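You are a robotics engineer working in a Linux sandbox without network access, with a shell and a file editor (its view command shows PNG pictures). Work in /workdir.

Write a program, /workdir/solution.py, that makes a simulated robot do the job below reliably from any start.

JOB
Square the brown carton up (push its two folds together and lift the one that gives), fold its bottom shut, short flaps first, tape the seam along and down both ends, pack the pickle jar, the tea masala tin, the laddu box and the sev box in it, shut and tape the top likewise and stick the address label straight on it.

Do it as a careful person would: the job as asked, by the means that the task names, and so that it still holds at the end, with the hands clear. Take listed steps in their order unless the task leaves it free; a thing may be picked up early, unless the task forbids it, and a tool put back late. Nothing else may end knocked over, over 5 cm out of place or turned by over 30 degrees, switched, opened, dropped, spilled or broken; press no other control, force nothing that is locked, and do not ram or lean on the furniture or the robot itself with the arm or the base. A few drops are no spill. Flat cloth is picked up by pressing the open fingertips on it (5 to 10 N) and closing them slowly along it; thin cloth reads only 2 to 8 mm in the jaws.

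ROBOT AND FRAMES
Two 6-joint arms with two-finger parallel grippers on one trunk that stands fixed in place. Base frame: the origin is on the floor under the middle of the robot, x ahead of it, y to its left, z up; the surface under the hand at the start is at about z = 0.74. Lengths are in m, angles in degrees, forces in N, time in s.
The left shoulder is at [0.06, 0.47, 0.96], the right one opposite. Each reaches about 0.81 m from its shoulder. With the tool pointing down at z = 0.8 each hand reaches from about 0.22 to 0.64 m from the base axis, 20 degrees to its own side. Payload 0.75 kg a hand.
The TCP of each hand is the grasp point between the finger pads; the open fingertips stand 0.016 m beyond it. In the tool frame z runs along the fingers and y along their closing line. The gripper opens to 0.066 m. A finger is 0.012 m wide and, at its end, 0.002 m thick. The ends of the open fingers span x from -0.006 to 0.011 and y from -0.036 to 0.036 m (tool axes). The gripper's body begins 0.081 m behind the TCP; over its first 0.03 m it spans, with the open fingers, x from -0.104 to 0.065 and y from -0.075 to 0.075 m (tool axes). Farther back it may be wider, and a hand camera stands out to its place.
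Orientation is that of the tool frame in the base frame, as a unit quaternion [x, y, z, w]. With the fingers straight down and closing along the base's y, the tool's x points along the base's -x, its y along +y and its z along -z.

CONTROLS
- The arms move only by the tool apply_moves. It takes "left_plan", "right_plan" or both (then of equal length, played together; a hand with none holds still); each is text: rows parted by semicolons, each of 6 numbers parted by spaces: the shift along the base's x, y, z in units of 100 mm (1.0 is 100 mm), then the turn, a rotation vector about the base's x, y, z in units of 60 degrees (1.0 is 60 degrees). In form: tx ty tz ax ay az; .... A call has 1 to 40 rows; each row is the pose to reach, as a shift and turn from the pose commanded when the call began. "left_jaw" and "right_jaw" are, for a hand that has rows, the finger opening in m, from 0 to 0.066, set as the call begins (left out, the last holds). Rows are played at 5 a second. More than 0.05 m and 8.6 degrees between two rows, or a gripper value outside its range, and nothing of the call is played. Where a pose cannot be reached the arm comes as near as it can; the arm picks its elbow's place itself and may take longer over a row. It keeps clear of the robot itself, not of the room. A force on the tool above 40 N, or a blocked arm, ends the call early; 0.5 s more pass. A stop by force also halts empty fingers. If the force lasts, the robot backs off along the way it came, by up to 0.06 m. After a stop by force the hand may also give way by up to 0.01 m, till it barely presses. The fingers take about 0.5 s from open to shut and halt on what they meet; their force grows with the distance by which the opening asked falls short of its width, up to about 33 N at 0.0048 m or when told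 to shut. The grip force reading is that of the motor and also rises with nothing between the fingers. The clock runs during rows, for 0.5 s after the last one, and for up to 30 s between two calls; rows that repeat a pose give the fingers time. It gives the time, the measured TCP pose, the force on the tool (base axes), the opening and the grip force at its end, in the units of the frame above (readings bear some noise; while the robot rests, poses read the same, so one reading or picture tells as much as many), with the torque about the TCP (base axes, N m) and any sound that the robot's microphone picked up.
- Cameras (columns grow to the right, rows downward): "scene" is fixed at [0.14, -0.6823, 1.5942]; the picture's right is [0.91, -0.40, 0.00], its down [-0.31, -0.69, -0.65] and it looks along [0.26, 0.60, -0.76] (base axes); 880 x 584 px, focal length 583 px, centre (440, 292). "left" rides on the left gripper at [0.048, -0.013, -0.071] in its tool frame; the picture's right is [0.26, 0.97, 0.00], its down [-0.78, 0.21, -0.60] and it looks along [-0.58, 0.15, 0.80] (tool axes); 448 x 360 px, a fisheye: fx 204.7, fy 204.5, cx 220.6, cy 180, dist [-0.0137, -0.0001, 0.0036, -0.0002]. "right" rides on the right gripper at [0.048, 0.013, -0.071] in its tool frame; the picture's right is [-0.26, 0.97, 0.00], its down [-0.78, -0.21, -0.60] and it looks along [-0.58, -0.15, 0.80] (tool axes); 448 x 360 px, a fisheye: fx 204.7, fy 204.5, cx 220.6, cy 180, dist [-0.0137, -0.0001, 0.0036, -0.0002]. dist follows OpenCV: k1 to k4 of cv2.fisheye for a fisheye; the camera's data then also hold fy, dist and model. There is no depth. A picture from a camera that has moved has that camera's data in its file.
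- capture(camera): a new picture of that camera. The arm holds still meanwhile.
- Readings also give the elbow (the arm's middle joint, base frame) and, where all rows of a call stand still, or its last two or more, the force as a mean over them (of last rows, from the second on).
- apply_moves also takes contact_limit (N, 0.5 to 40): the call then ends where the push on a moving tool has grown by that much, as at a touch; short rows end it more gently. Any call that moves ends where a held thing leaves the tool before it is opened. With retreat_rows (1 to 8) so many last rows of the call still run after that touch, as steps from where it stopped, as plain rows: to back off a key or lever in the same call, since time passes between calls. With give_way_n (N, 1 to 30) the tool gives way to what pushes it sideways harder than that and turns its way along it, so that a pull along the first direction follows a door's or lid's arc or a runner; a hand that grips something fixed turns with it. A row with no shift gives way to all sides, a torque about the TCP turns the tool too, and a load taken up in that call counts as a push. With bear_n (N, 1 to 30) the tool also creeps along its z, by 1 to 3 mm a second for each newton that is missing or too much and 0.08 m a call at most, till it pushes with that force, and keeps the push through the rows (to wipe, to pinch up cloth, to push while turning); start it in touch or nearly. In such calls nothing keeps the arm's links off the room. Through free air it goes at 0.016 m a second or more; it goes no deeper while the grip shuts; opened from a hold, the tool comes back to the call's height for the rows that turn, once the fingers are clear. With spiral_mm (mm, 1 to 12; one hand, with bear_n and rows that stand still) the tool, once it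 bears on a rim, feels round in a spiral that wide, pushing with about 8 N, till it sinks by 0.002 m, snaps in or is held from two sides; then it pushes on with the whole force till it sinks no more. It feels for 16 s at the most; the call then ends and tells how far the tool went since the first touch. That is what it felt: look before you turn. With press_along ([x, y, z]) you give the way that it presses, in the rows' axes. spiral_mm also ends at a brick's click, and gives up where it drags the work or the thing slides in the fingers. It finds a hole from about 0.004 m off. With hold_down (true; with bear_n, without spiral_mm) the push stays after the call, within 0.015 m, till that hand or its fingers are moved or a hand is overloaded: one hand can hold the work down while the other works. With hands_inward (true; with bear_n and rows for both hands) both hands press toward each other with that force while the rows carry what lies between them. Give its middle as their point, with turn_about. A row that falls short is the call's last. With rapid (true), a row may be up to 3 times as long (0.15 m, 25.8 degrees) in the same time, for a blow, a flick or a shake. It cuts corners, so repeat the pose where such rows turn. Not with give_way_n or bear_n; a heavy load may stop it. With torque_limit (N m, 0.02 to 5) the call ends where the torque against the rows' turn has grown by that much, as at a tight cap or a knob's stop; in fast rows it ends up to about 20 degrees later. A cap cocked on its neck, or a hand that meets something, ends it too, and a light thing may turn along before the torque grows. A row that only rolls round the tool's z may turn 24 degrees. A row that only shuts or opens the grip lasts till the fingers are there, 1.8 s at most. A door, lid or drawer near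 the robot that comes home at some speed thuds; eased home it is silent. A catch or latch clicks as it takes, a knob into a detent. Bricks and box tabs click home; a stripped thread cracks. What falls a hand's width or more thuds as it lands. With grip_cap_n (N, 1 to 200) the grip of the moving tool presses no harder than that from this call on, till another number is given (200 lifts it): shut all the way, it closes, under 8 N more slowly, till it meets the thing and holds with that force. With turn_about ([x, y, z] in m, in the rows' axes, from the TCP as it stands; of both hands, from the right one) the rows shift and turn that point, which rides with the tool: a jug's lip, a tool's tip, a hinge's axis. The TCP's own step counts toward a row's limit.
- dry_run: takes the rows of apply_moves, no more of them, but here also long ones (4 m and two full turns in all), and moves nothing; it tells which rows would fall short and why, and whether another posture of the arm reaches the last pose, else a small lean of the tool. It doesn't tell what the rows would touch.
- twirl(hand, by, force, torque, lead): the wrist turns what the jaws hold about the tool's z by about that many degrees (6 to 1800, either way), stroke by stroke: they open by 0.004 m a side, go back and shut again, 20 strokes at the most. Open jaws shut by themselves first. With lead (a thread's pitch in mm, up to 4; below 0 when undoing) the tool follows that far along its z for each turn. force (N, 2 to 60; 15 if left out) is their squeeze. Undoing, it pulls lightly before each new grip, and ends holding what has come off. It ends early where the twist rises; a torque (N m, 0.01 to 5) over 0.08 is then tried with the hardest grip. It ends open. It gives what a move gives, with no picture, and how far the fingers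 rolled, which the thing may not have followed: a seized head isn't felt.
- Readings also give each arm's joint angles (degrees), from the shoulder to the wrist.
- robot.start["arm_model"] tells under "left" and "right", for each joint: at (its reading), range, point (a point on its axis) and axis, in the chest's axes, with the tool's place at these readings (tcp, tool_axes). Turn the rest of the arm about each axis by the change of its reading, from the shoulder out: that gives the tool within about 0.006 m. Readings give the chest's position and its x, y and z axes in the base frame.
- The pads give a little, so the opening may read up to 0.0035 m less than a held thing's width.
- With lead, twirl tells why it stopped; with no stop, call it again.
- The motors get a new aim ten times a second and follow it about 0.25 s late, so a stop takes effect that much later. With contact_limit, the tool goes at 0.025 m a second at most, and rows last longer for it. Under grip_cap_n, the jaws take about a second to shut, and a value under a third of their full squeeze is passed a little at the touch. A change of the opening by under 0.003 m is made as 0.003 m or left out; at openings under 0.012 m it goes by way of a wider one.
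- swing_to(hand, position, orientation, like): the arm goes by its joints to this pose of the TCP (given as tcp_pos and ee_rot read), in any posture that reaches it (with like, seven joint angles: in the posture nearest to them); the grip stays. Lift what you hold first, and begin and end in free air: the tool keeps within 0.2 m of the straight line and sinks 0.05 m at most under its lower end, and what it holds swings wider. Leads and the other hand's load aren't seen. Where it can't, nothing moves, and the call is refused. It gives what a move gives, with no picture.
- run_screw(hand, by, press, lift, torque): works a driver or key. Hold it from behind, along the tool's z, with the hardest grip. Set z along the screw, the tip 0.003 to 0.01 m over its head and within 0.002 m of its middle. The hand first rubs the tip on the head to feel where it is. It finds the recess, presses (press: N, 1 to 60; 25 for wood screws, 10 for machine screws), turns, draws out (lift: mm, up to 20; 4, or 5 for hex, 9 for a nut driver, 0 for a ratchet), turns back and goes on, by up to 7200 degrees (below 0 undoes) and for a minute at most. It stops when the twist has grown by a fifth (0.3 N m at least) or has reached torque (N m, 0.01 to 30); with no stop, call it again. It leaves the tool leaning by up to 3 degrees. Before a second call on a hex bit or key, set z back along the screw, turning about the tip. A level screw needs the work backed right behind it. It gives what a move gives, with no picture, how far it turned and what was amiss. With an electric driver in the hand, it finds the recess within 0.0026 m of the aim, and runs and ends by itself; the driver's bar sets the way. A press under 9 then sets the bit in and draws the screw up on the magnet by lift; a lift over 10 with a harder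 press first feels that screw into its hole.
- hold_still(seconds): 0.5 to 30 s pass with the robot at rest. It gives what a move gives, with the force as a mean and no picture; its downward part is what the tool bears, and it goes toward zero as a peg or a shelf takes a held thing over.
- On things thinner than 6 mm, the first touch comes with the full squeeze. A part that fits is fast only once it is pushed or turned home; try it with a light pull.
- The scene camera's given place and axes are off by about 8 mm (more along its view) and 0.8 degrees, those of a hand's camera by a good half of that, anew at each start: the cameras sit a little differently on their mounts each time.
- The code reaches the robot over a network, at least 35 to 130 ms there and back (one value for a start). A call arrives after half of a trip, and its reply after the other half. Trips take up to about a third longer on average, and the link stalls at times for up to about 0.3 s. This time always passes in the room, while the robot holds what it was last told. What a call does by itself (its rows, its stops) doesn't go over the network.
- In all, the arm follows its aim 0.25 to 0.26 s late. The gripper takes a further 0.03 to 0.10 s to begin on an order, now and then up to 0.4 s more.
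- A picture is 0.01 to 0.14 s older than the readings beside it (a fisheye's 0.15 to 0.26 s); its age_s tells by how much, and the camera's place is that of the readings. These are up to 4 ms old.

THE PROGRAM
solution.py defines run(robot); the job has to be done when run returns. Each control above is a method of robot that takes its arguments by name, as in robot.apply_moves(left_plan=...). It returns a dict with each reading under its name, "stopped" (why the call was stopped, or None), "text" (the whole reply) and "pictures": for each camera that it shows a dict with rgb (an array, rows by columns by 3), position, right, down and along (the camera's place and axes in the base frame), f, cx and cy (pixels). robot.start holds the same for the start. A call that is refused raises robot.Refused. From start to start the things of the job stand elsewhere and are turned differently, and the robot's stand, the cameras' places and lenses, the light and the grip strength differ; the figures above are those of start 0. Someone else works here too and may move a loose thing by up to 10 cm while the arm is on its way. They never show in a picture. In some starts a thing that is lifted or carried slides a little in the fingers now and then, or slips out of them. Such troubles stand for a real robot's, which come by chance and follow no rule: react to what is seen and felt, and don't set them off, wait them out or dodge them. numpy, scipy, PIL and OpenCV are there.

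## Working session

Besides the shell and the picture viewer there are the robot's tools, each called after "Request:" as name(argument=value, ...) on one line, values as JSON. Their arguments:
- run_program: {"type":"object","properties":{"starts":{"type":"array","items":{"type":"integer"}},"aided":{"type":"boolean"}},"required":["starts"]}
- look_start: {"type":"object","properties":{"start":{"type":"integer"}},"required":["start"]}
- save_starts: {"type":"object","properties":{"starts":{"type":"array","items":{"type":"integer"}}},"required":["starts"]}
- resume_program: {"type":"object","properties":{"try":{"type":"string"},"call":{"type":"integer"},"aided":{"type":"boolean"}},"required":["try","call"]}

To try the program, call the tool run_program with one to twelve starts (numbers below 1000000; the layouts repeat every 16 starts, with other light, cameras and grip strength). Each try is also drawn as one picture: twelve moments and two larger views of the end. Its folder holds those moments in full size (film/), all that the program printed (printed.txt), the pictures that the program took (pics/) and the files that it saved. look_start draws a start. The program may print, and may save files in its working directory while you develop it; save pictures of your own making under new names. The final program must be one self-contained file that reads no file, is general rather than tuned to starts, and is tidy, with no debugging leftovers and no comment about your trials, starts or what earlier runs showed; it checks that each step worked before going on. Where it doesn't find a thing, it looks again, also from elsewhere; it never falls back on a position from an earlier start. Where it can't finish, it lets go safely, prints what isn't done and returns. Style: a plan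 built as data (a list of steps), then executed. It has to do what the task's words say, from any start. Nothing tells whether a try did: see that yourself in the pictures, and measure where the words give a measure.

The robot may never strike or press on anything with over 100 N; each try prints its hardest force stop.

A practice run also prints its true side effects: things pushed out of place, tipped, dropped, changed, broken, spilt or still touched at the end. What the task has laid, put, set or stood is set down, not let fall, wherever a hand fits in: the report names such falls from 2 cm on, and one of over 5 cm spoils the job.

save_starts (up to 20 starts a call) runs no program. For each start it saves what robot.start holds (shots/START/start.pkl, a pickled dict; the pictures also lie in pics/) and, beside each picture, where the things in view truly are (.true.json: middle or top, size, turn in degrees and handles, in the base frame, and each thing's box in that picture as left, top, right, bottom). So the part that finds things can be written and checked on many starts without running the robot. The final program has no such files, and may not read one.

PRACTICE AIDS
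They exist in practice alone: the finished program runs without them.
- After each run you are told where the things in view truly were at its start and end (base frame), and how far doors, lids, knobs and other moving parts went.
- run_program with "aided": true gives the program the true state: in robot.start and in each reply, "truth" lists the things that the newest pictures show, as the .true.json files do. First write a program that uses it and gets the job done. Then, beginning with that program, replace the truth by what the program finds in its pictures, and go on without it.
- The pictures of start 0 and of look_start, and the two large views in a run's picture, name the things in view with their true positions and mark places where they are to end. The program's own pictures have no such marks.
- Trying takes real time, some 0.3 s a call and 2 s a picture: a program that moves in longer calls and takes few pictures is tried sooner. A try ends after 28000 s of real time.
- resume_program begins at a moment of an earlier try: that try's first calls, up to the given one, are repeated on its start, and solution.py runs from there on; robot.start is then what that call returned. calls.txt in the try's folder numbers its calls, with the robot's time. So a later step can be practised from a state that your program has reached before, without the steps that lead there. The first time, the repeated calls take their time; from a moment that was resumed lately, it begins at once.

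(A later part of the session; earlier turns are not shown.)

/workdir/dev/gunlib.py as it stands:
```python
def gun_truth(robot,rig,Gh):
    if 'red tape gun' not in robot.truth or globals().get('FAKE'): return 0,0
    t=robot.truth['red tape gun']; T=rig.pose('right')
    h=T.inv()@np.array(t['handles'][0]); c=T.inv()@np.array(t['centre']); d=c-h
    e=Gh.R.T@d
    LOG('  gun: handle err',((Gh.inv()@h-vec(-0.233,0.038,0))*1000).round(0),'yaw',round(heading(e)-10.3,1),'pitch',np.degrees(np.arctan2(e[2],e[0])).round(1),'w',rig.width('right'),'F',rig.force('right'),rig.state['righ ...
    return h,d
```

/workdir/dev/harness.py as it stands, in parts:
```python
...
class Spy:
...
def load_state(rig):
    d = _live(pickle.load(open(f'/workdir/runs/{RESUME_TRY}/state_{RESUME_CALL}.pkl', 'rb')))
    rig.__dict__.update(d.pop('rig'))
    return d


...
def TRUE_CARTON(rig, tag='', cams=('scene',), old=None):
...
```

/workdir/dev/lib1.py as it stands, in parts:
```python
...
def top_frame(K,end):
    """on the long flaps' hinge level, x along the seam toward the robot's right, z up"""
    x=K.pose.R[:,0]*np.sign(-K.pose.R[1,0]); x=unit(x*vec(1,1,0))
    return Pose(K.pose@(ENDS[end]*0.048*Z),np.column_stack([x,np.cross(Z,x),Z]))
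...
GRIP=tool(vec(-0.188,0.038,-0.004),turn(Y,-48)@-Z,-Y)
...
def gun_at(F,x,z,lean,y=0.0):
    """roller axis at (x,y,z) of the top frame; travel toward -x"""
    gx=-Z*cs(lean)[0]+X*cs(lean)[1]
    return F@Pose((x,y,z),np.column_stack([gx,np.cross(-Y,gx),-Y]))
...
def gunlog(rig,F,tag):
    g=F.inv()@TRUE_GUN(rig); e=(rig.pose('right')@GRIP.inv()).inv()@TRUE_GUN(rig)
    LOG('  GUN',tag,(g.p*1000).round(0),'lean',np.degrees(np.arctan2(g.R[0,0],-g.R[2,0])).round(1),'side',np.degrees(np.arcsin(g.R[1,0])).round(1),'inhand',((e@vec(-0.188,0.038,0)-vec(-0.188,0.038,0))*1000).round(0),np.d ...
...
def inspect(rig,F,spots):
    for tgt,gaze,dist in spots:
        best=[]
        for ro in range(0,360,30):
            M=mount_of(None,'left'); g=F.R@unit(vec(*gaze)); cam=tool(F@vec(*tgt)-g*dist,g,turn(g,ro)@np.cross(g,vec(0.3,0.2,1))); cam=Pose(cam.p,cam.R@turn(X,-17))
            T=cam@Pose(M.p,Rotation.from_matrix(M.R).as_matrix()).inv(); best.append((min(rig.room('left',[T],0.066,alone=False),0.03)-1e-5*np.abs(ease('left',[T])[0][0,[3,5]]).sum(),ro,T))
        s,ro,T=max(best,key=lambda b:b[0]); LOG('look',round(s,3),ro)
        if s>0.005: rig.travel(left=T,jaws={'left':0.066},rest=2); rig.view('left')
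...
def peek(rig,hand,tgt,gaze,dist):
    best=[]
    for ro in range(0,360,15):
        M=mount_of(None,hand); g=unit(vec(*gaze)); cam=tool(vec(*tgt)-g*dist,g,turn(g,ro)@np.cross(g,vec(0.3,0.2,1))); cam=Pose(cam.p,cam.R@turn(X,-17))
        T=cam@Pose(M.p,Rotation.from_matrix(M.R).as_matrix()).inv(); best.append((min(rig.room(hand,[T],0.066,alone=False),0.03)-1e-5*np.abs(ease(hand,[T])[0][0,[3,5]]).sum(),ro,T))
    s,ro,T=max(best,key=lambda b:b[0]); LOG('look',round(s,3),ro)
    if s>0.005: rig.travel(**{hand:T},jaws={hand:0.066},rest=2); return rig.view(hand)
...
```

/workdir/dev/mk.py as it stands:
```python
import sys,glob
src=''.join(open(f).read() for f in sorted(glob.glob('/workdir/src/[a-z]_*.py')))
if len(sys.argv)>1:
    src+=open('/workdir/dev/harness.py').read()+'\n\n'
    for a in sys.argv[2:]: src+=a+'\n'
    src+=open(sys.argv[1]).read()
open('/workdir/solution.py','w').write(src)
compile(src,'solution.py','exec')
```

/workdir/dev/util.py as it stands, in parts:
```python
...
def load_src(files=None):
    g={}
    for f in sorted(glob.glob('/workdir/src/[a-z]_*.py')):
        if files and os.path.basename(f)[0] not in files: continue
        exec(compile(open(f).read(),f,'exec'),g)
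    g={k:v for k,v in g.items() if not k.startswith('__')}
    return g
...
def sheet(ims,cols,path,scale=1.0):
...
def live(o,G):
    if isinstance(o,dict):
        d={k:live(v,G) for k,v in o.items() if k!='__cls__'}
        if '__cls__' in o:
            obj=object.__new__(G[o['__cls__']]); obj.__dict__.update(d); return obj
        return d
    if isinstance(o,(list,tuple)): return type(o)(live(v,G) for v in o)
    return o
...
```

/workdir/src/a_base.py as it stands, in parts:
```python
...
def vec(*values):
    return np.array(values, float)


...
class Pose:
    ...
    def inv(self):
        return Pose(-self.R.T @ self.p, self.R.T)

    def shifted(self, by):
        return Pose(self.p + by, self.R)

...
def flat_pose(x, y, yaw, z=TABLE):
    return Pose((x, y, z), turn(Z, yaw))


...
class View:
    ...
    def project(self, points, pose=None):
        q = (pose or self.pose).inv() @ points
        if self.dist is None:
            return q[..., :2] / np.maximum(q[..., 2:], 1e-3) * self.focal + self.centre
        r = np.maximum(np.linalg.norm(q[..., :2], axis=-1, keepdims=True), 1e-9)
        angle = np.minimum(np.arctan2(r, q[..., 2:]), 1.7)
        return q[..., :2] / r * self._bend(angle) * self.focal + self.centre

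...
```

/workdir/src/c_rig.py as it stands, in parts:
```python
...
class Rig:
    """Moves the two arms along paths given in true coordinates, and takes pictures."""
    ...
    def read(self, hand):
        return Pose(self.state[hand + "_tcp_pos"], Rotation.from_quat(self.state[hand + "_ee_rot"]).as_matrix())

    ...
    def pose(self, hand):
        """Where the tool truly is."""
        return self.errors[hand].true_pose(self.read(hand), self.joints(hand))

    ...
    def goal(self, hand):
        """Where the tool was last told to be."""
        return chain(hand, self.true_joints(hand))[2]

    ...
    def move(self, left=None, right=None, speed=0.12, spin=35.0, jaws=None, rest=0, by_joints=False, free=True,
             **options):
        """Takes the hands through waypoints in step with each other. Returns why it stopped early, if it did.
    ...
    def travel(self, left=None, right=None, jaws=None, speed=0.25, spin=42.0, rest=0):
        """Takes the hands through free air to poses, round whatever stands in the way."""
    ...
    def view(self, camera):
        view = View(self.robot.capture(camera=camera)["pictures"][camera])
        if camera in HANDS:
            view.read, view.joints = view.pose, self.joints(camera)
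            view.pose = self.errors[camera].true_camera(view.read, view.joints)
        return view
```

View /workdir/tmp/a.png

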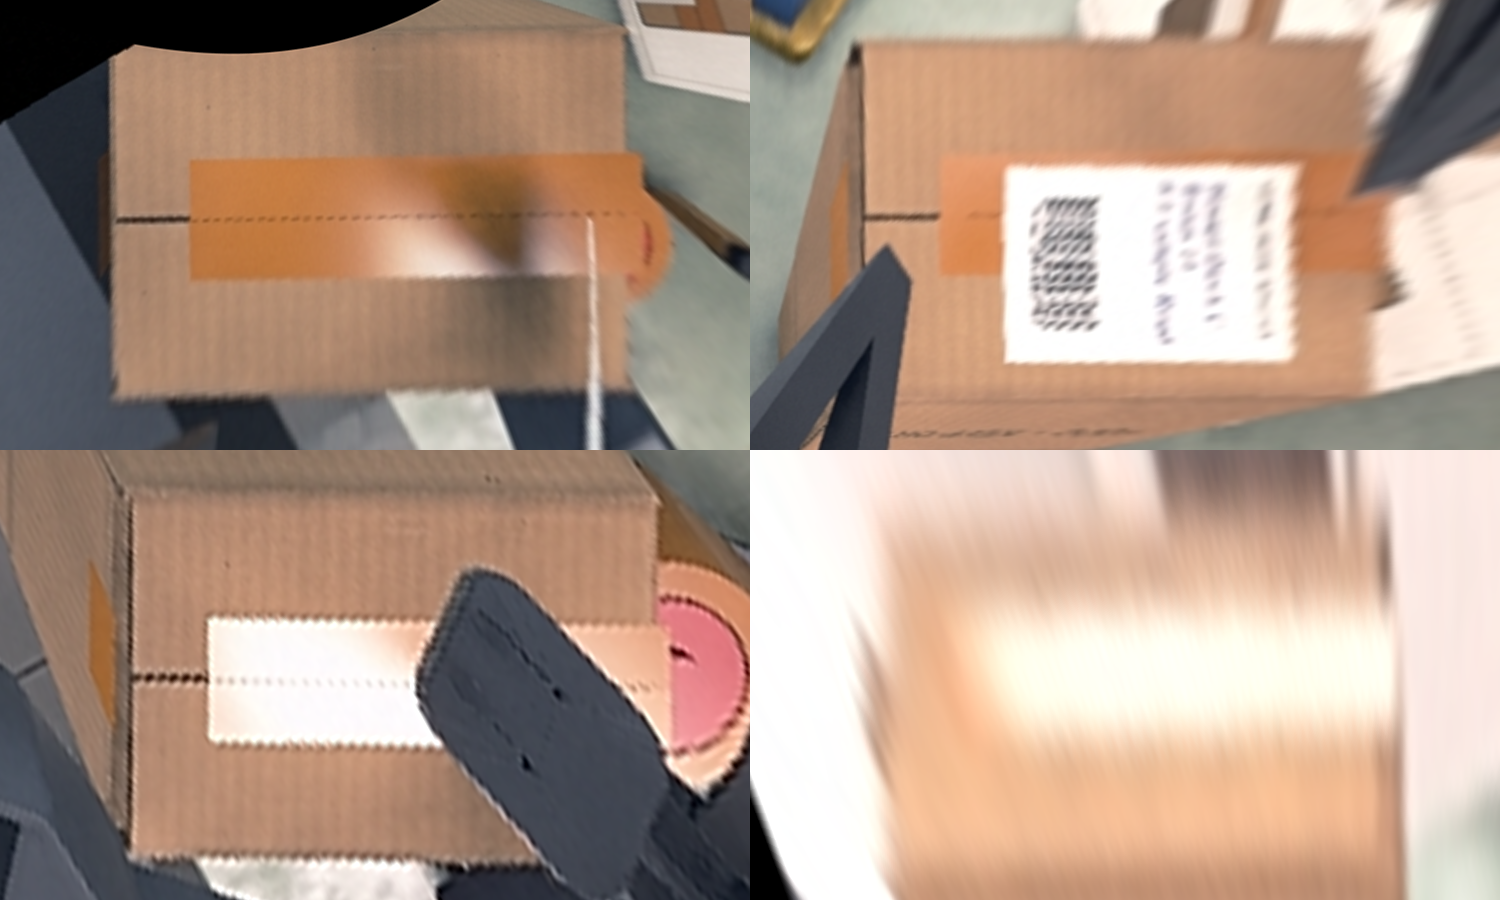

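View /workdir/tmp/b.png

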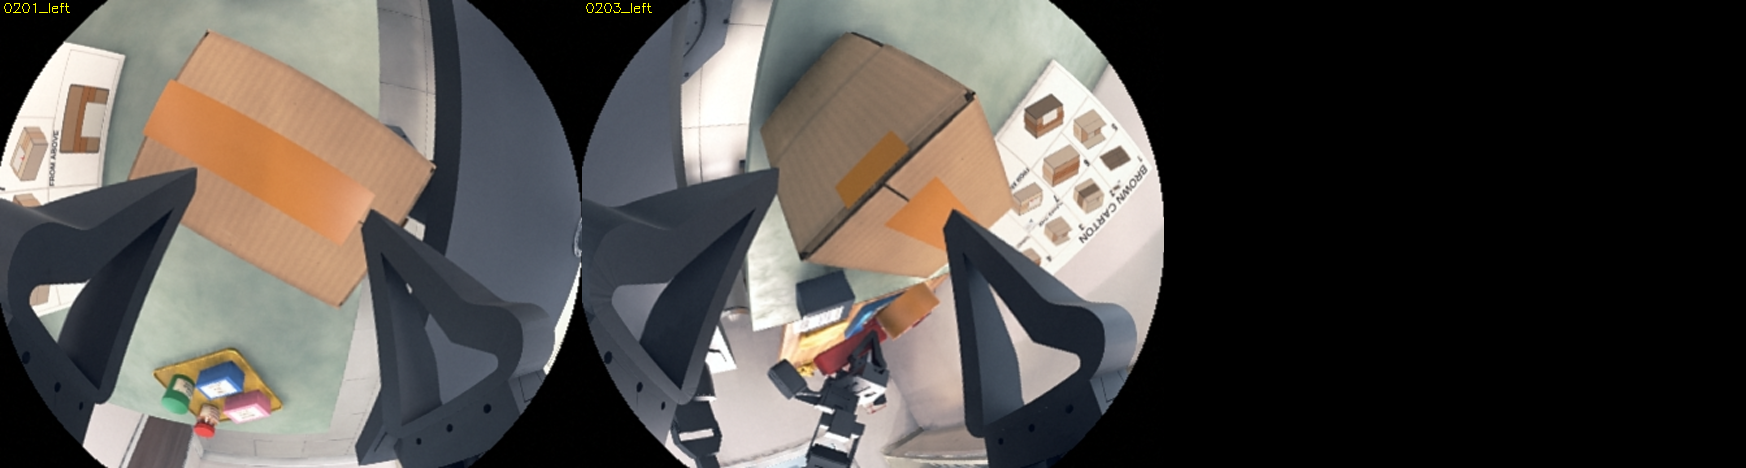

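```bash
cd /workdir/dev; ls ../runs/04[89]*/v ../runs/05[01]*/v | grep -v scene | tr '\n' ' '; cat > an_z.py <<'E'
from util import *
G=load_src(); globals().update(G)
F=flat_pose(0.3845,-0.0505,-28.8,0.909)
ims=[]
for run,name in (('052','0213_right'),('052','0217_right'),('053','0208_right'),('053','0218_right')):
    v=live(pickle.load(open(glob.glob(f'/workdir/runs/{run}*/v/{name}.pkl')[0],'rb')),G)
    u,w=np.meshgrid(np.arange(-0.1,0.1,0.0005),-np.arange(-0.02,0.18,0.0005))
    px=v.project(F@np.stack([0.108+0*u,u,w],-1)).astype(np.float32)
    ims.append(cv2.remap(v.rgb,px[...,0],px[...,1],cv2.INTER_CUBIC)); print((F.inv()@v.pose.p).round(3))
sheet(ims,4,'/workdir/tmp/a.png')
E
python3 an_z.py
```

```text
../runs/048_start1/v:  ../runs/049_start1/v:  ../runs/050_start1/v:  ../runs/051_start1/v: 0250_left.pkl 0254_left.pkl 0259_left.pkl 0266_left.pkl 0269_left.pkl 0274_left.pkl 0284_left.pkl [ 0.213 -0.495 -0.025]
[ 0.176 -0.169  0.076]
[ 0.125 -0.476 -0.047]
[ 0.115 -0.485 -0.025]
```

View /workdir/tmp/a.png

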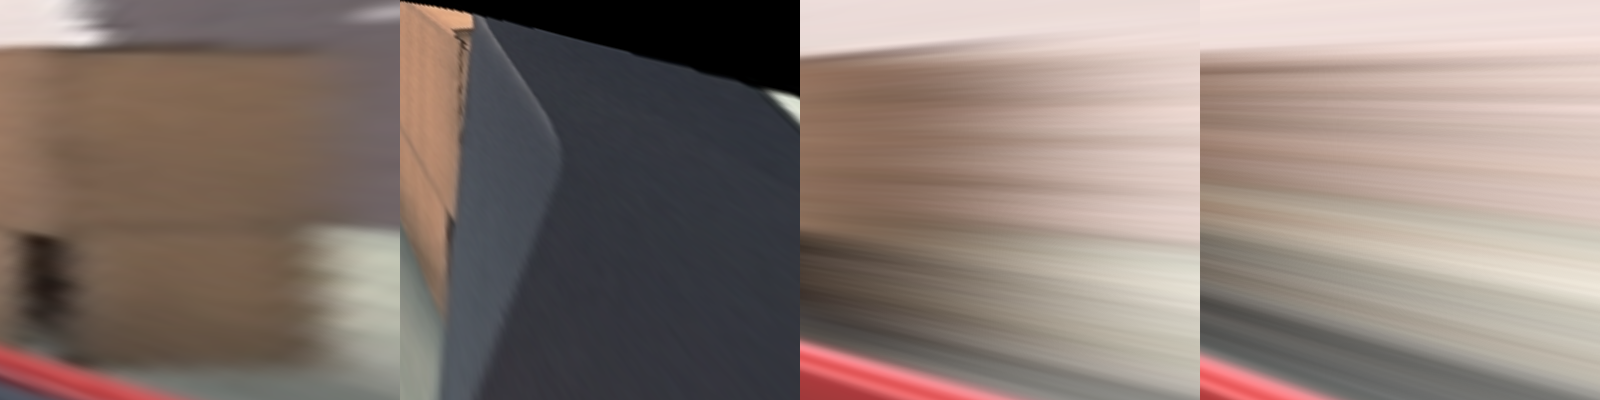

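```bash
cd /workdir; cat > dev/e_31.py <<'E'
exec(open('/workdir/dev/lib1.py').read())
def run(robot):
    robot=Spy(robot); rig=Rig(robot); S=load_state(rig); K=S['K']; end='bottom'; F=top_frame(K,end); V=S['V']
    grip=S['grip']
    def P(pts): return [gun_at(F,*p)@grip for p in pts]
    def go(tag,*pts,free=False,cams=('scene',),**k):
        rig.move(right=P(pts),speed=0.05,spin=20,rest=1,free=free,**k)
        for c in cams: rig.view(c)
        if cams: gunlog(rig,F,tag)
    le=-14
    go('lift',(0.07,0.035,0),(0.135,0.03,0),(0.14,-0.02,-8),(0.135,-0.02,le),free=True)
    for pen in (0.02,0.035,0.048):
        go('press',(0.118-pen,-0.025,le),cams=())
        go(f'down {pen}',(0.118-pen,-0.055,le),cams=())
        go(f'up {pen}',(0.118-pen,-0.022,le))
    TRUE_CARTON(rig,'k',old=K)
    go('off',(0.135,-0.02,le),(0.135,0.03,0),(0.085,0.03,0),free=True)
    go('press top',(0.085,0.003,0))
    go('back',(0.105,0.0,-5),(0.108,-0.003,-12),(0.1,-0.01,le),(0.092,-0.02,le))
    go('back down',(0.092,-0.055,le))
    go('off',(0.135,-0.05,le),(0.135,0.035,0),(0.07,0.04,0),(0.0,0.04,25),(-0.09,0.04,55),(-0.145,0.03,62),(-0.145,-0.03,65),free=True)
    for pen in (0.015,0.03):
        go('press end',(-0.123+pen,-0.03,65),cams=())
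        go(f'down {pen}',(-0.123+pen,-0.065,65))
        go(f'off',(-0.14,-0.065,65),(-0.14,-0.03,65),cams=())
    go('away',(-0.16,0.05,40),free=True,cams=())
    rig.move(left=V[0]); rig.travel(right=S['G'].shifted(Z*0.15)@GRIP,speed=0.15,spin=30); K=TRUE_CARTON(rig,'done',old=K)
    inspect(rig,F,[((-0.1,0,-0.02),(1,-0.2,-0.9),0.17)])
    G=S['G']; rig.move(right=G.shifted(Z*0.03)@GRIP,rest=1); rig.move(right=G@GRIP,speed=0.04,rest=1,free=False); rig.move(jaws={'right':0.06},rest=3); rig.load['right']=np.zeros((0,4)); rig.move(right=rig.goal('right').shifted(Z*0.1))
    peek(rig,'right',F@vec(0.108,0,-0.03),F.R@vec(-0.6,0.8,-0.4),0.17)
E
python3 dev/mk.py dev/e_31.py 'RESUME_CALL=176' "RESUME_TRY='044_start1'" && python3 dev/fake.py; grep  "look" tmp/fake/log.txt
```

```text
fake ok, sim s 83
look 0.03 330
look 0.029 315
```

Request:
resume_program(try="044_start1", call=176, aided=true)

```text
start 1: the program ran to its end; ended at 411 s after 46 calls; force stops 0; side effects: none; picture: runs/058_start1/film.png
truly, at the start (base frame, m): brown carton middle [0.427, 0.05, 0.742], turned -91.0 degrees; pickle jar middle [0.53, 0.464, 0.78], turned -54.0 degrees; brown carton inside top [0.384, 0.051, 0.813], turned -91.0 degrees; tea masala tin middle [0.576, 0.379, 0.779], turned -68.0 degrees; laddu box middle [0.44, 0.415, 0.764], turned -59.0 degrees; sev box middle [0.486, 0.33, 0.766], turned -59.0 degrees; address label middle [0.382, -0.46, 0.815], turned -82.0 degrees; brown carton back bottom flap middle [0.34, -0.088, 0.751], turned to 0.0 degrees (shut 90.0, open 0.0); brown carton front bottom flap middle [0.343, 0.052, 0.742], turned to 0.0 degrees (shut 90.0, open 0.0); brown carton back wall middle [0.424, -0.09, 0.751], turned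 to 178.0 degrees (shut 90.0, open 0.0); brown carton left bottom flap middle [0.347, 0.087, 0.748], turned to 0.0 degrees (shut 90.0, open 0.0); brown carton left wall middle [0.427, 0.085, 0.748], turned to 2.0 degrees (shut 90.0, open 0.0); brown carton back top flap middle [0.508, -0.091, 0.751], turned to 0.0 degrees (shut 90.0, open 0.0); brown carton front top flap middle [0.51, 0.049, 0.742], turned to 0.0 degrees (shut 90.0, open 0.0); brown carton left top flap middle [0.507, 0.084, 0.748], turned to 0.0 degrees (shut 90.0, open 0.0); yellow tray middle [0.505, 0.395, 0.746], turned -62.0 degrees
truly, at the end (base frame, m): brown carton middle [0.35, -0.114, 0.859], turned -28.0 degrees; pickle jar middle [0.53, 0.464, 0.78], turned -54.0 degrees; brown carton inside top [0.384, -0.05, 0.901], turned -28.0 degrees; tea masala tin middle [0.576, 0.379, 0.779], turned -68.0 degrees; laddu box middle [0.44, 0.415, 0.764], turned -59.0 degrees; sev box middle [0.486, 0.33, 0.766], turned -59.0 degrees; address label middle [0.382, -0.46, 0.815], turned -82.0 degrees; brown carton left bottom flap middle [0.322, -0.018, 0.903], turned to 90.0 degrees (shut 90.0, open 0.0); brown carton right wall middle [0.48, -0.101, 0.859], turned to 88.8 degrees (shut 90.0, open 0.0); brown carton left wall middle [0.291, 0.0, 0.859], turned to 88.8 degrees (shut 90.0, open 0.0); brown carton right bottom flap middle [0.448, -0.084, 0.903], turned to 90.0 degrees (shut 90.0, open 0.0); brown carton right top flap middle [0.48, -0.101, 0.779], turned to 0.0 degrees (shut 90.0, open 0.0); brown carton front bottom flap middle [0.367, -0.082, 0.907], turned to 89.8 degrees (shut 90.0, open 0.0); brown carton back bottom flap middle [0.403, -0.019, 0.907], turned to 90.3 degrees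 (shut 90.0, open 0.0); red tape gun middle [0.454, -0.286, 0.769], turned -9.0 degrees; brown carton left top flap middle [0.291, 0.0, 0.779], turned to -0.0 degrees (shut 90.0, open 0.0)
truly, parts that move: brown carton back bottom flap turns from 90 (shut) to 0 (open) degrees: 0 at the start, 0 to 90.3 on the way, 90.3 at the end; brown carton front bottom flap turns from 90 (shut) to 0 (open) degrees: 0 at the start, 0 to 90.1 on the way, 89.8 at the end; brown carton back wall turns from 90 (shut) to 0 (open) degrees: 178 at the start, 90.1 to 178 on the way, 91.2 at the end; brown carton left bottom flap turns from 90 (shut) to 0 (open) degrees: 0 at the start, 0 to 90 on the way, 90 at the end; brown carton left wall turns from 90 (shut) to 0 (open) degrees: 2 at the start, 2 to 89.9 on the way, 88.8 at the end; brown carton back top flap turns from 90 (shut) to 0 (open) degrees: 0 at the start, -0.5 to 1.3 on the way, 1.3 at the end; brown carton front top flap turns from 90 (shut) to 0 (open) degrees: 0 at the start, 0 to 0 on the way, 0 at the end; brown carton left top flap turns from 90 (shut) to 0 (open) degrees: 0 at the start, 0 to 0 on the way, -0 at the end
```

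```bash
cd /workdir; cat $(ls -d runs/*|tail -1)/log.txt | grep -v " mv" | sed 's/inhand.* w / w /' | cut -c1-130; cd dev; python3 show.py -c 6 -s 0.65 -crop 300,0,620,260
```

```text
  GUN lift [133.   4. -17.] lean -13.5 side 1.0  w 0.0218 F [-6. -7. -8.] Ty -0.04
  [179] {'heard': 'snap'}
  GUN up 0.02 [117.  -3. -29.] lean -8.4 side 0.2  w 0.0223 F [-1. -6. -9.] Ty -0.7
  [183] {'heard': 'rip'}
  [185] {'heard': 'rip'}
  GUN up 0.035 [116.  -4. -32.] lean -4.9 side 0.1  w 0.023 F [ 1. -5. -8.] Ty -0.97
  [187] {'heard': 'rip'}
  [189] {'heard': 'rip'}
  GUN up 0.048 [114.  -5. -31.] lean -3.8 side 0.7  w 0.0231 F [ 4. -5. -7.] Ty -1.36
  K k [191] [ 0.382 -0.051  0.859] x -29.0 -0.0 zup 179.9 th 88.8 bottom:79,90,90,90 top:2?,0,0?,0?
  GUN off [86.  2. 28.] lean 1.7 side -0.4  w 0.0218 F [4. 7. 0.] Ty 0.13
  [194] {'heard': 'rip'}
  GUN press top [81.  4. 20.] lean 0.5 side 1.8  w 0.0218 F [4. 4. 7.] Ty 0.19
  [196] {'heard': 'rip, rip'}
  GUN back [60.  3. 18.] lean -21.4 side 1.6  w 0.023 F [ 5.  4. 10.] Ty 0.97
  GUN back down [47.  1. 17.] lean -25.0 side 0.6  w 0.0252 F [ 5.  3. 18.] Ty 1.81
  [200] {'heard': 'rip, snap'}
  GUN off [-151.    1.  -36.] lean 65.7 side 0.4  w 0.0218 F [-1. -0. -3.] Ty 0.36
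  [204] {'heard': 'rip'}
  GUN down 0.015 [-126.    2.  -85.] lean 59.4 side -0.0  w 0.0224 F [-4. -0. -2.] Ty 0.75
  GUN down 0.03 [-124.    2.  -90.] lean 56.9 side 0.3  w 0.0231 F [-8. -0. -2.] Ty 1.23
  [211] {'heard': 'snap'}
  K done [214] [ 0.385 -0.051  0.859] x -28.0 -0.0 zup 180.0 th 88.8 bottom:90,90,90,90 top:2?,1,0?,0?
look 0.03 330
look 0.029 315
/workdir/runs/058_start1 15
```

View /workdir/tmp/a.png

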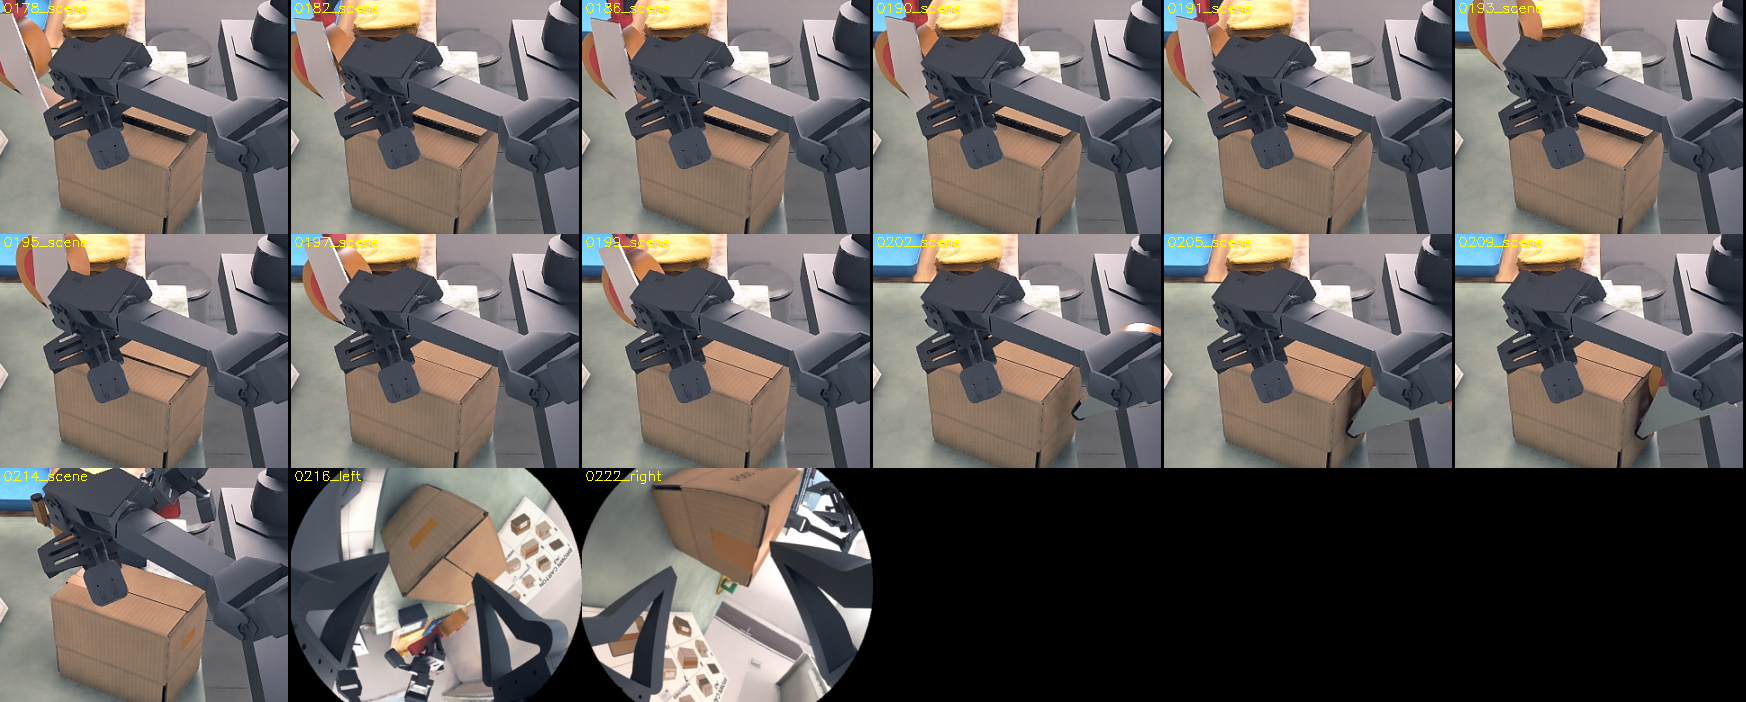

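```bash
cd /workdir/dev; cat > an_z.py <<'E'
from util import *
G=load_src(); globals().update(G)
F=flat_pose(0.385,-0.051,-28.0,0.909)
ims=[]
for run,name,x in (('058','0222_right',0.109),('058','0216_left',-0.109),('044','0203_left',-0.109),('058','0216_left',None)):
    v=live(pickle.load(open(glob.glob(f'/workdir/runs/{run}*/v/{name}.pkl')[0],'rb')),G)
    u,w=np.meshgrid(np.arange(-0.1,0.1,0.0005),-np.arange(-0.02,0.18,0.0005))
    px=v.project(F@(np.stack([x+0*u,u,w],-1) if x else np.stack([w*1.3+0.1,u,0*u],-1))).astype(np.float32)
    im=cv2.remap(v.rgb,px[...,0],px[...,1],cv2.INTER_CUBIC)
    for k in range(0,400,20): cv2.line(im,(0,k),(30 if k%100==40 else 12,k),(255,0,0),1)
    ims.append(im)
sheet(ims,4,'/workdir/tmp/a.png')
E
python3 an_z.py; grep " mv" ../runs/058*/log.txt | sed -n 1,22p
```

```text
   mv 177 ('r', [2, 0, 2, 0, 0, 0], [-8, -3, -8])
   mv 179 ('r', [6, -7, -1, -1, -2, 0], [12, 2, -1])
   mv 180 ('r', [4, -8, -1, -1, -2, 0], [10, 2, -1])
   mv 181 ('r', [4, -6, 0, -1, -2, 1], [-4, -5, -9])
   mv 183 ('r', [8, -9, -1, -2, -2, 0], [12, 1, -2])
   mv 184 ('r', [6, -10, 0, -2, -2, 1], [12, 1, -2])
   mv 185 ('r', [6, -9, 1, -1, -2, 1], [-2, -5, -8])
   mv 187 ('r', [14, -15, -1, -2, -3, 0], [14, 0, -3])
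   mv 188 ('r', [12, -16, 1, -2, -3, 0], [14, -2, -2])
   mv 189 ('r', [11, -15, 2, -2, -4, 0], [1, -6, -7])
   mv 192 ('r', [1, 1, 1, 0, 0, 0], [7, 4, 0])
   mv 194 ('r', [-3, -3, 19, 2, -2, 0], [6, 2, 7])
   mv 196 ('r', [-7, -1, 25, 3, 0, -2], [6, 2, 10])
   mv 198 ('r', [-8, 2, 52, 5, -1, -4], [6, 0, 18])
   mv 201 ('r', [-6, -2, -2, -1, 0, 2], [-1, 0, -3])
   mv 203 ('r', [-7, 3, 0, 1, 0, 0], [-5, 9, -5])
   mv 204 ('r', [-5, 0, 1, 1, 1, 0], [-4, 2, -2])
   mv 206 ('r', [-1, 1, 0, 0, 0, 0], [0, 0, -7])
   mv 207 ('r', [-13, 4, 1, 1, 1, 1], [-7, 10, -4])
   mv 208 ('r', [-12, 2, 2, 2, 1, 0], [-7, 4, -2])
   mv 210 ('r', [-2, 3, 0, 0, 0, 0], [-1, 3, -7])
   mv 211 ('r', [-1, 6, 3, -1, 0, -1], [0, 0, -6])
```

View /workdir/tmp/a.png

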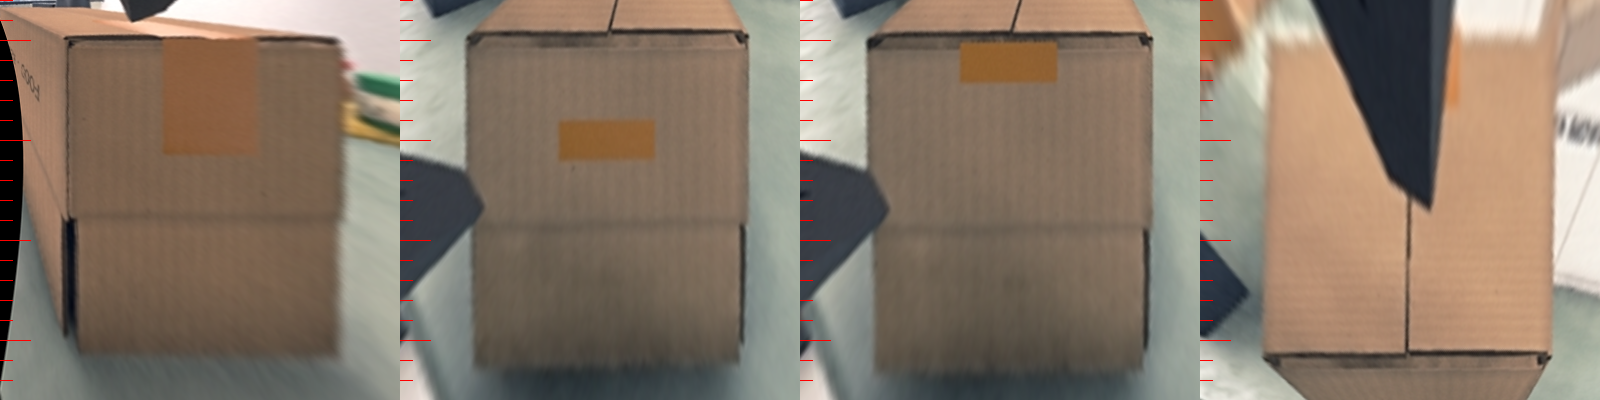

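```bash
cd /workdir
cat dev/e_7.py dev/e_9.py dev/e_10.py
```

```text
def tip_pose(C,u,z,lean,offset,v=0.0,sway=0.0):
    """closing along u; lean>0 puts the hand toward +u; the tip point at `offset` along +u of the tool is at (u,z)."""
    R=C.R@turn(X,sway)@turn(Y,lean); T=tool(C@vec(u,v,z),R@-Z,R@-X)
    return T.shifted(T.R@vec(0,offset,-0.016))
def cs(a): return np.cos(np.radians(a)),np.sin(np.radians(a))
def run(robot):
    robot=Spy(robot); rig=Rig(robot); S=load_state(rig); C=S['C']
    def tips(w=0.033): LOG('   tips',((C.inv()@(rig.pose('left')@vec(0,-0.002,0.016)))*1000).round(1),((C.inv()@(rig.pose('right')@vec(0,-w,0.016)))*1000).round(1))
    C=C@Pose((0.0045,0,0)); bias=np.zeros(2)
    def left(du,z): return tip_pose(C,-0.175+du,0.0036+z+bias[0],-30,0.002)
    def hook(th,sq,lift):
        c,s=cs(th); F=vec(0.21+0.14*c,0.14*s); F=F-sq*unit(F)
        return tip_pose(C,-0.175+F[0],0.004+F[1]+lift+bias[1],6,0.033)
    def tip(h): return C.inv()@(rig.pose(h)@vec(0,-0.002 if h=='left' else -0.033,0.016))
    rig.move(left=left(-0.015,0.07),right=hook(2,-0.015,0.07),by_joints=True,jaws={'left':0,'right':0.066})
    for k in range(4):
        rig.move(left=left(-0.02,0.008),right=hook(2,-0.02,0.008),speed=0.06,rest=1)
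        rig.move(left=left(-0.01,0.002),right=hook(2,-0.01,0.002),speed=0.03,rest=1)
        rig.move(left=left(-0.002,0.0),right=hook(2,-0.002,0),speed=0.03,rest=1,free=False); tips()
        e=vec(tip('left')[2]-0.0036,tip('right')[2]-0.009)
        if np.abs(e).max()<0.001: break
        bias-=0.8*e
    BOX(rig,'touch')
    save_state(robot,rig=rig,C=C,bias=bias)
    for part in (((2,0.004,0.002,0.004),(4,0.008,0.008,0.008),(6,0.012,0.008,0.01)),((12,0.013,0.003,0.011),),((25,0.013,0.002,0.011),),((45,0.009,0.001,0.007),(60,0.006,0,0.005),(75,0.004,0,0.004))):
        rig.move(left=[left(p[3],0.0) for p in part],right=[hook(*p[:3]) for p in part],speed=0.03,rest=1,free=False); tips(); B,th,_=BOX(rig)
    if th<30: return
    rig.move(right=[hook(65,0.003,0),hook(52,0,0),hook(48,-0.01,0.015)],speed=0.05,rest=1); B,th,_=BOX(rig,'rest')
    save_state(robot,rig=rig,C=C)
    A0=(C.inv()@B.p)[0]-0.105-0.07*cs(th)[0]; Lu=A0+0.065*cs(th)[0]-0.004*cs(th)[1]
    def pair(t,sq):
        c,s=cs(t); L=vec(Lu,0.004+0.065*s+0.004*c); A=Lu-0.065*c+0.004*s
        K=vec(A+0.21+0.14*c+0.004*(1+c)/s,0.008+0.14*s); O=K-0.035*0.707/s*vec(c,s); d=unit(K-L)
        L=L+sq*vec(1,0); O=O-sq*d
        return tip_pose(C,*L,-np.interp(t,[55,110],[45,62]),0.002),tip_pose(C,*O,45,0.0175)
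    def go(part,**k):
        P=[pair(*x) for x in part]; return rig.move(left=[p[0] for p in P],right=[p[1] for p in P],**k)
    go([(th,-0.02)],jaws={'right':0.035},speed=0.08,rest=1)
    for goal in (100,106,112):
        go([(th,0.002)]+[(t,0.004) for t in np.linspace(th+3,goal,6)],speed=0.04,rest=2,free=False); tips(0.0175); BOX(rig,f'push {goal}')
        go([(goal-11,0.002),(goal-22,0),(goal-22,-0.012)],speed=0.04,rest=2); B,th,_=BOX(rig,'rest')
    save_state(robot,rig=rig,C=C,B=B)
exec(open('/workdir/dev/e_7.py').read().split('def run')[0])
def run(robot):
    robot=Spy(robot); rig=Rig(robot); S=load_state(rig); C=S['C']; bias=S['bias']
    def tips(w=0.033): LOG('   tips',((C.inv()@(rig.pose('left')@vec(0,-0.002,0.016)))*1000).round(1),((C.inv()@(rig.pose('right')@vec(0,-w,0.016)))*1000).round(1))
    def left(du,z): return tip_pose(C,-0.175+du,0.0036+z+bias[0],-30,0.002)
    def hook(th,sq,lift):
        c,s=cs(th); F=vec(0.21+0.14*c,0.14*s); F=F-sq*unit(F)
        return tip_pose(C,-0.175+F[0],0.004+F[1]+lift+bias[1],np.interp(th,[25,90],[6,30]),0.033)
    part=((2,0.004,0.002,0.004),(4,0.008,0.008,0.008),(6,0.012,0.008,0.01),(12,0.013,0.003,0.011),(25,0.009,0.002,0.008))
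    rig.move(left=[left(p[3],0.0) for p in part],right=[hook(*p[:3]) for p in part],speed=0.03,rest=1,free=False); tips(); B,th,_=BOX(rig)
    part=((40,0.005,0,0.004),(55,0.003,-0.001,0.002),(68,0.002,-0.003,0.001),(78,0.002,-0.006,0.001))
    rig.move(left=[left(p[3],0.0) for p in part],right=[hook(*p[:3]) for p in part],speed=0.04,rest=1,free=False); tips(); B,th,_=BOX(rig)
    save_state(robot,rig=rig,C=C,bias=bias)
    rig.move(left=[left(-0.02,0.03),left(-0.11,0.13)],speed=0.1); B,th,_=BOX(rig,'left off')
    for goal in (100,120,128):
        rig.move(right=[hook(t,0,-0.006) for t in np.linspace(th+3,goal,4)],speed=0.04,rest=2,free=False); tips(); B,th,_=BOX(rig,f'push {goal}')
    rig.move(right=[hook(t,0,0) for t in (120,110,100,90)],speed=0.04,rest=2,free=False); tips(); BOX(rig,'back')
    rig.move(right=[hook(82,0,0.003),hook(78,0,0.04)],speed=0.04,rest=2); B,th,_=BOX(rig,'rest')
    rig.state=robot.hold_still(seconds=10); B,th,_=BOX(rig,'wait')
    save_state(robot,rig=rig,C=C,B=B)
exec(open('/workdir/dev/lib1.py').read())
def run(robot):
    robot=Spy(robot); rig=Rig(robot); S=load_state(rig); C=S['C']; B=S['B']; th=78.5
    def top(B,th,t,sink):
        A=B@vec(-0.07*cs(th)[0],0.07*cs(th)[1],0)
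        p=A+B.R@vec(0.07+(0.14+0.004-sink)*cs(t)[0],-(0.14+0.004-sink)*cs(t)[1],0)
        return tool(p,-Z-0.45*B.R[:,0],B.R[:,2]*-1).ahead(-0.016)
    rig.move(left=parked('left'),jaws={'right':0},by_joints=True,speed=0.2)
    for goal,hold in ((134,0),(134,6),(142,0),(150,0)):
        rig.move(right=top(B,th,th,-0.03),by_joints=True,speed=0.15,rest=1)
        rig.move(right=top(B,th,th,-0.008),speed=0.05,rest=1)
        rig.move(right=top(B,th,th,0.004),speed=0.03,rest=1,free=False); BOX(rig,'on')
        rig.move(right=[top(B,th,t,0.004) for t in np.linspace(th,goal,8)],speed=0.06,rest=1+5*hold,free=False); BOX(rig,f'push {goal}')
        rig.move(right=[top(B,th,t,0.0) for t in np.linspace(goal,115,4)]+[top(B,th,110,-0.04)],speed=0.06,rest=1); B,th,_=BOX(rig,'rest')
        save_state(robot,rig=rig,C=C,B=B,th=th)
```

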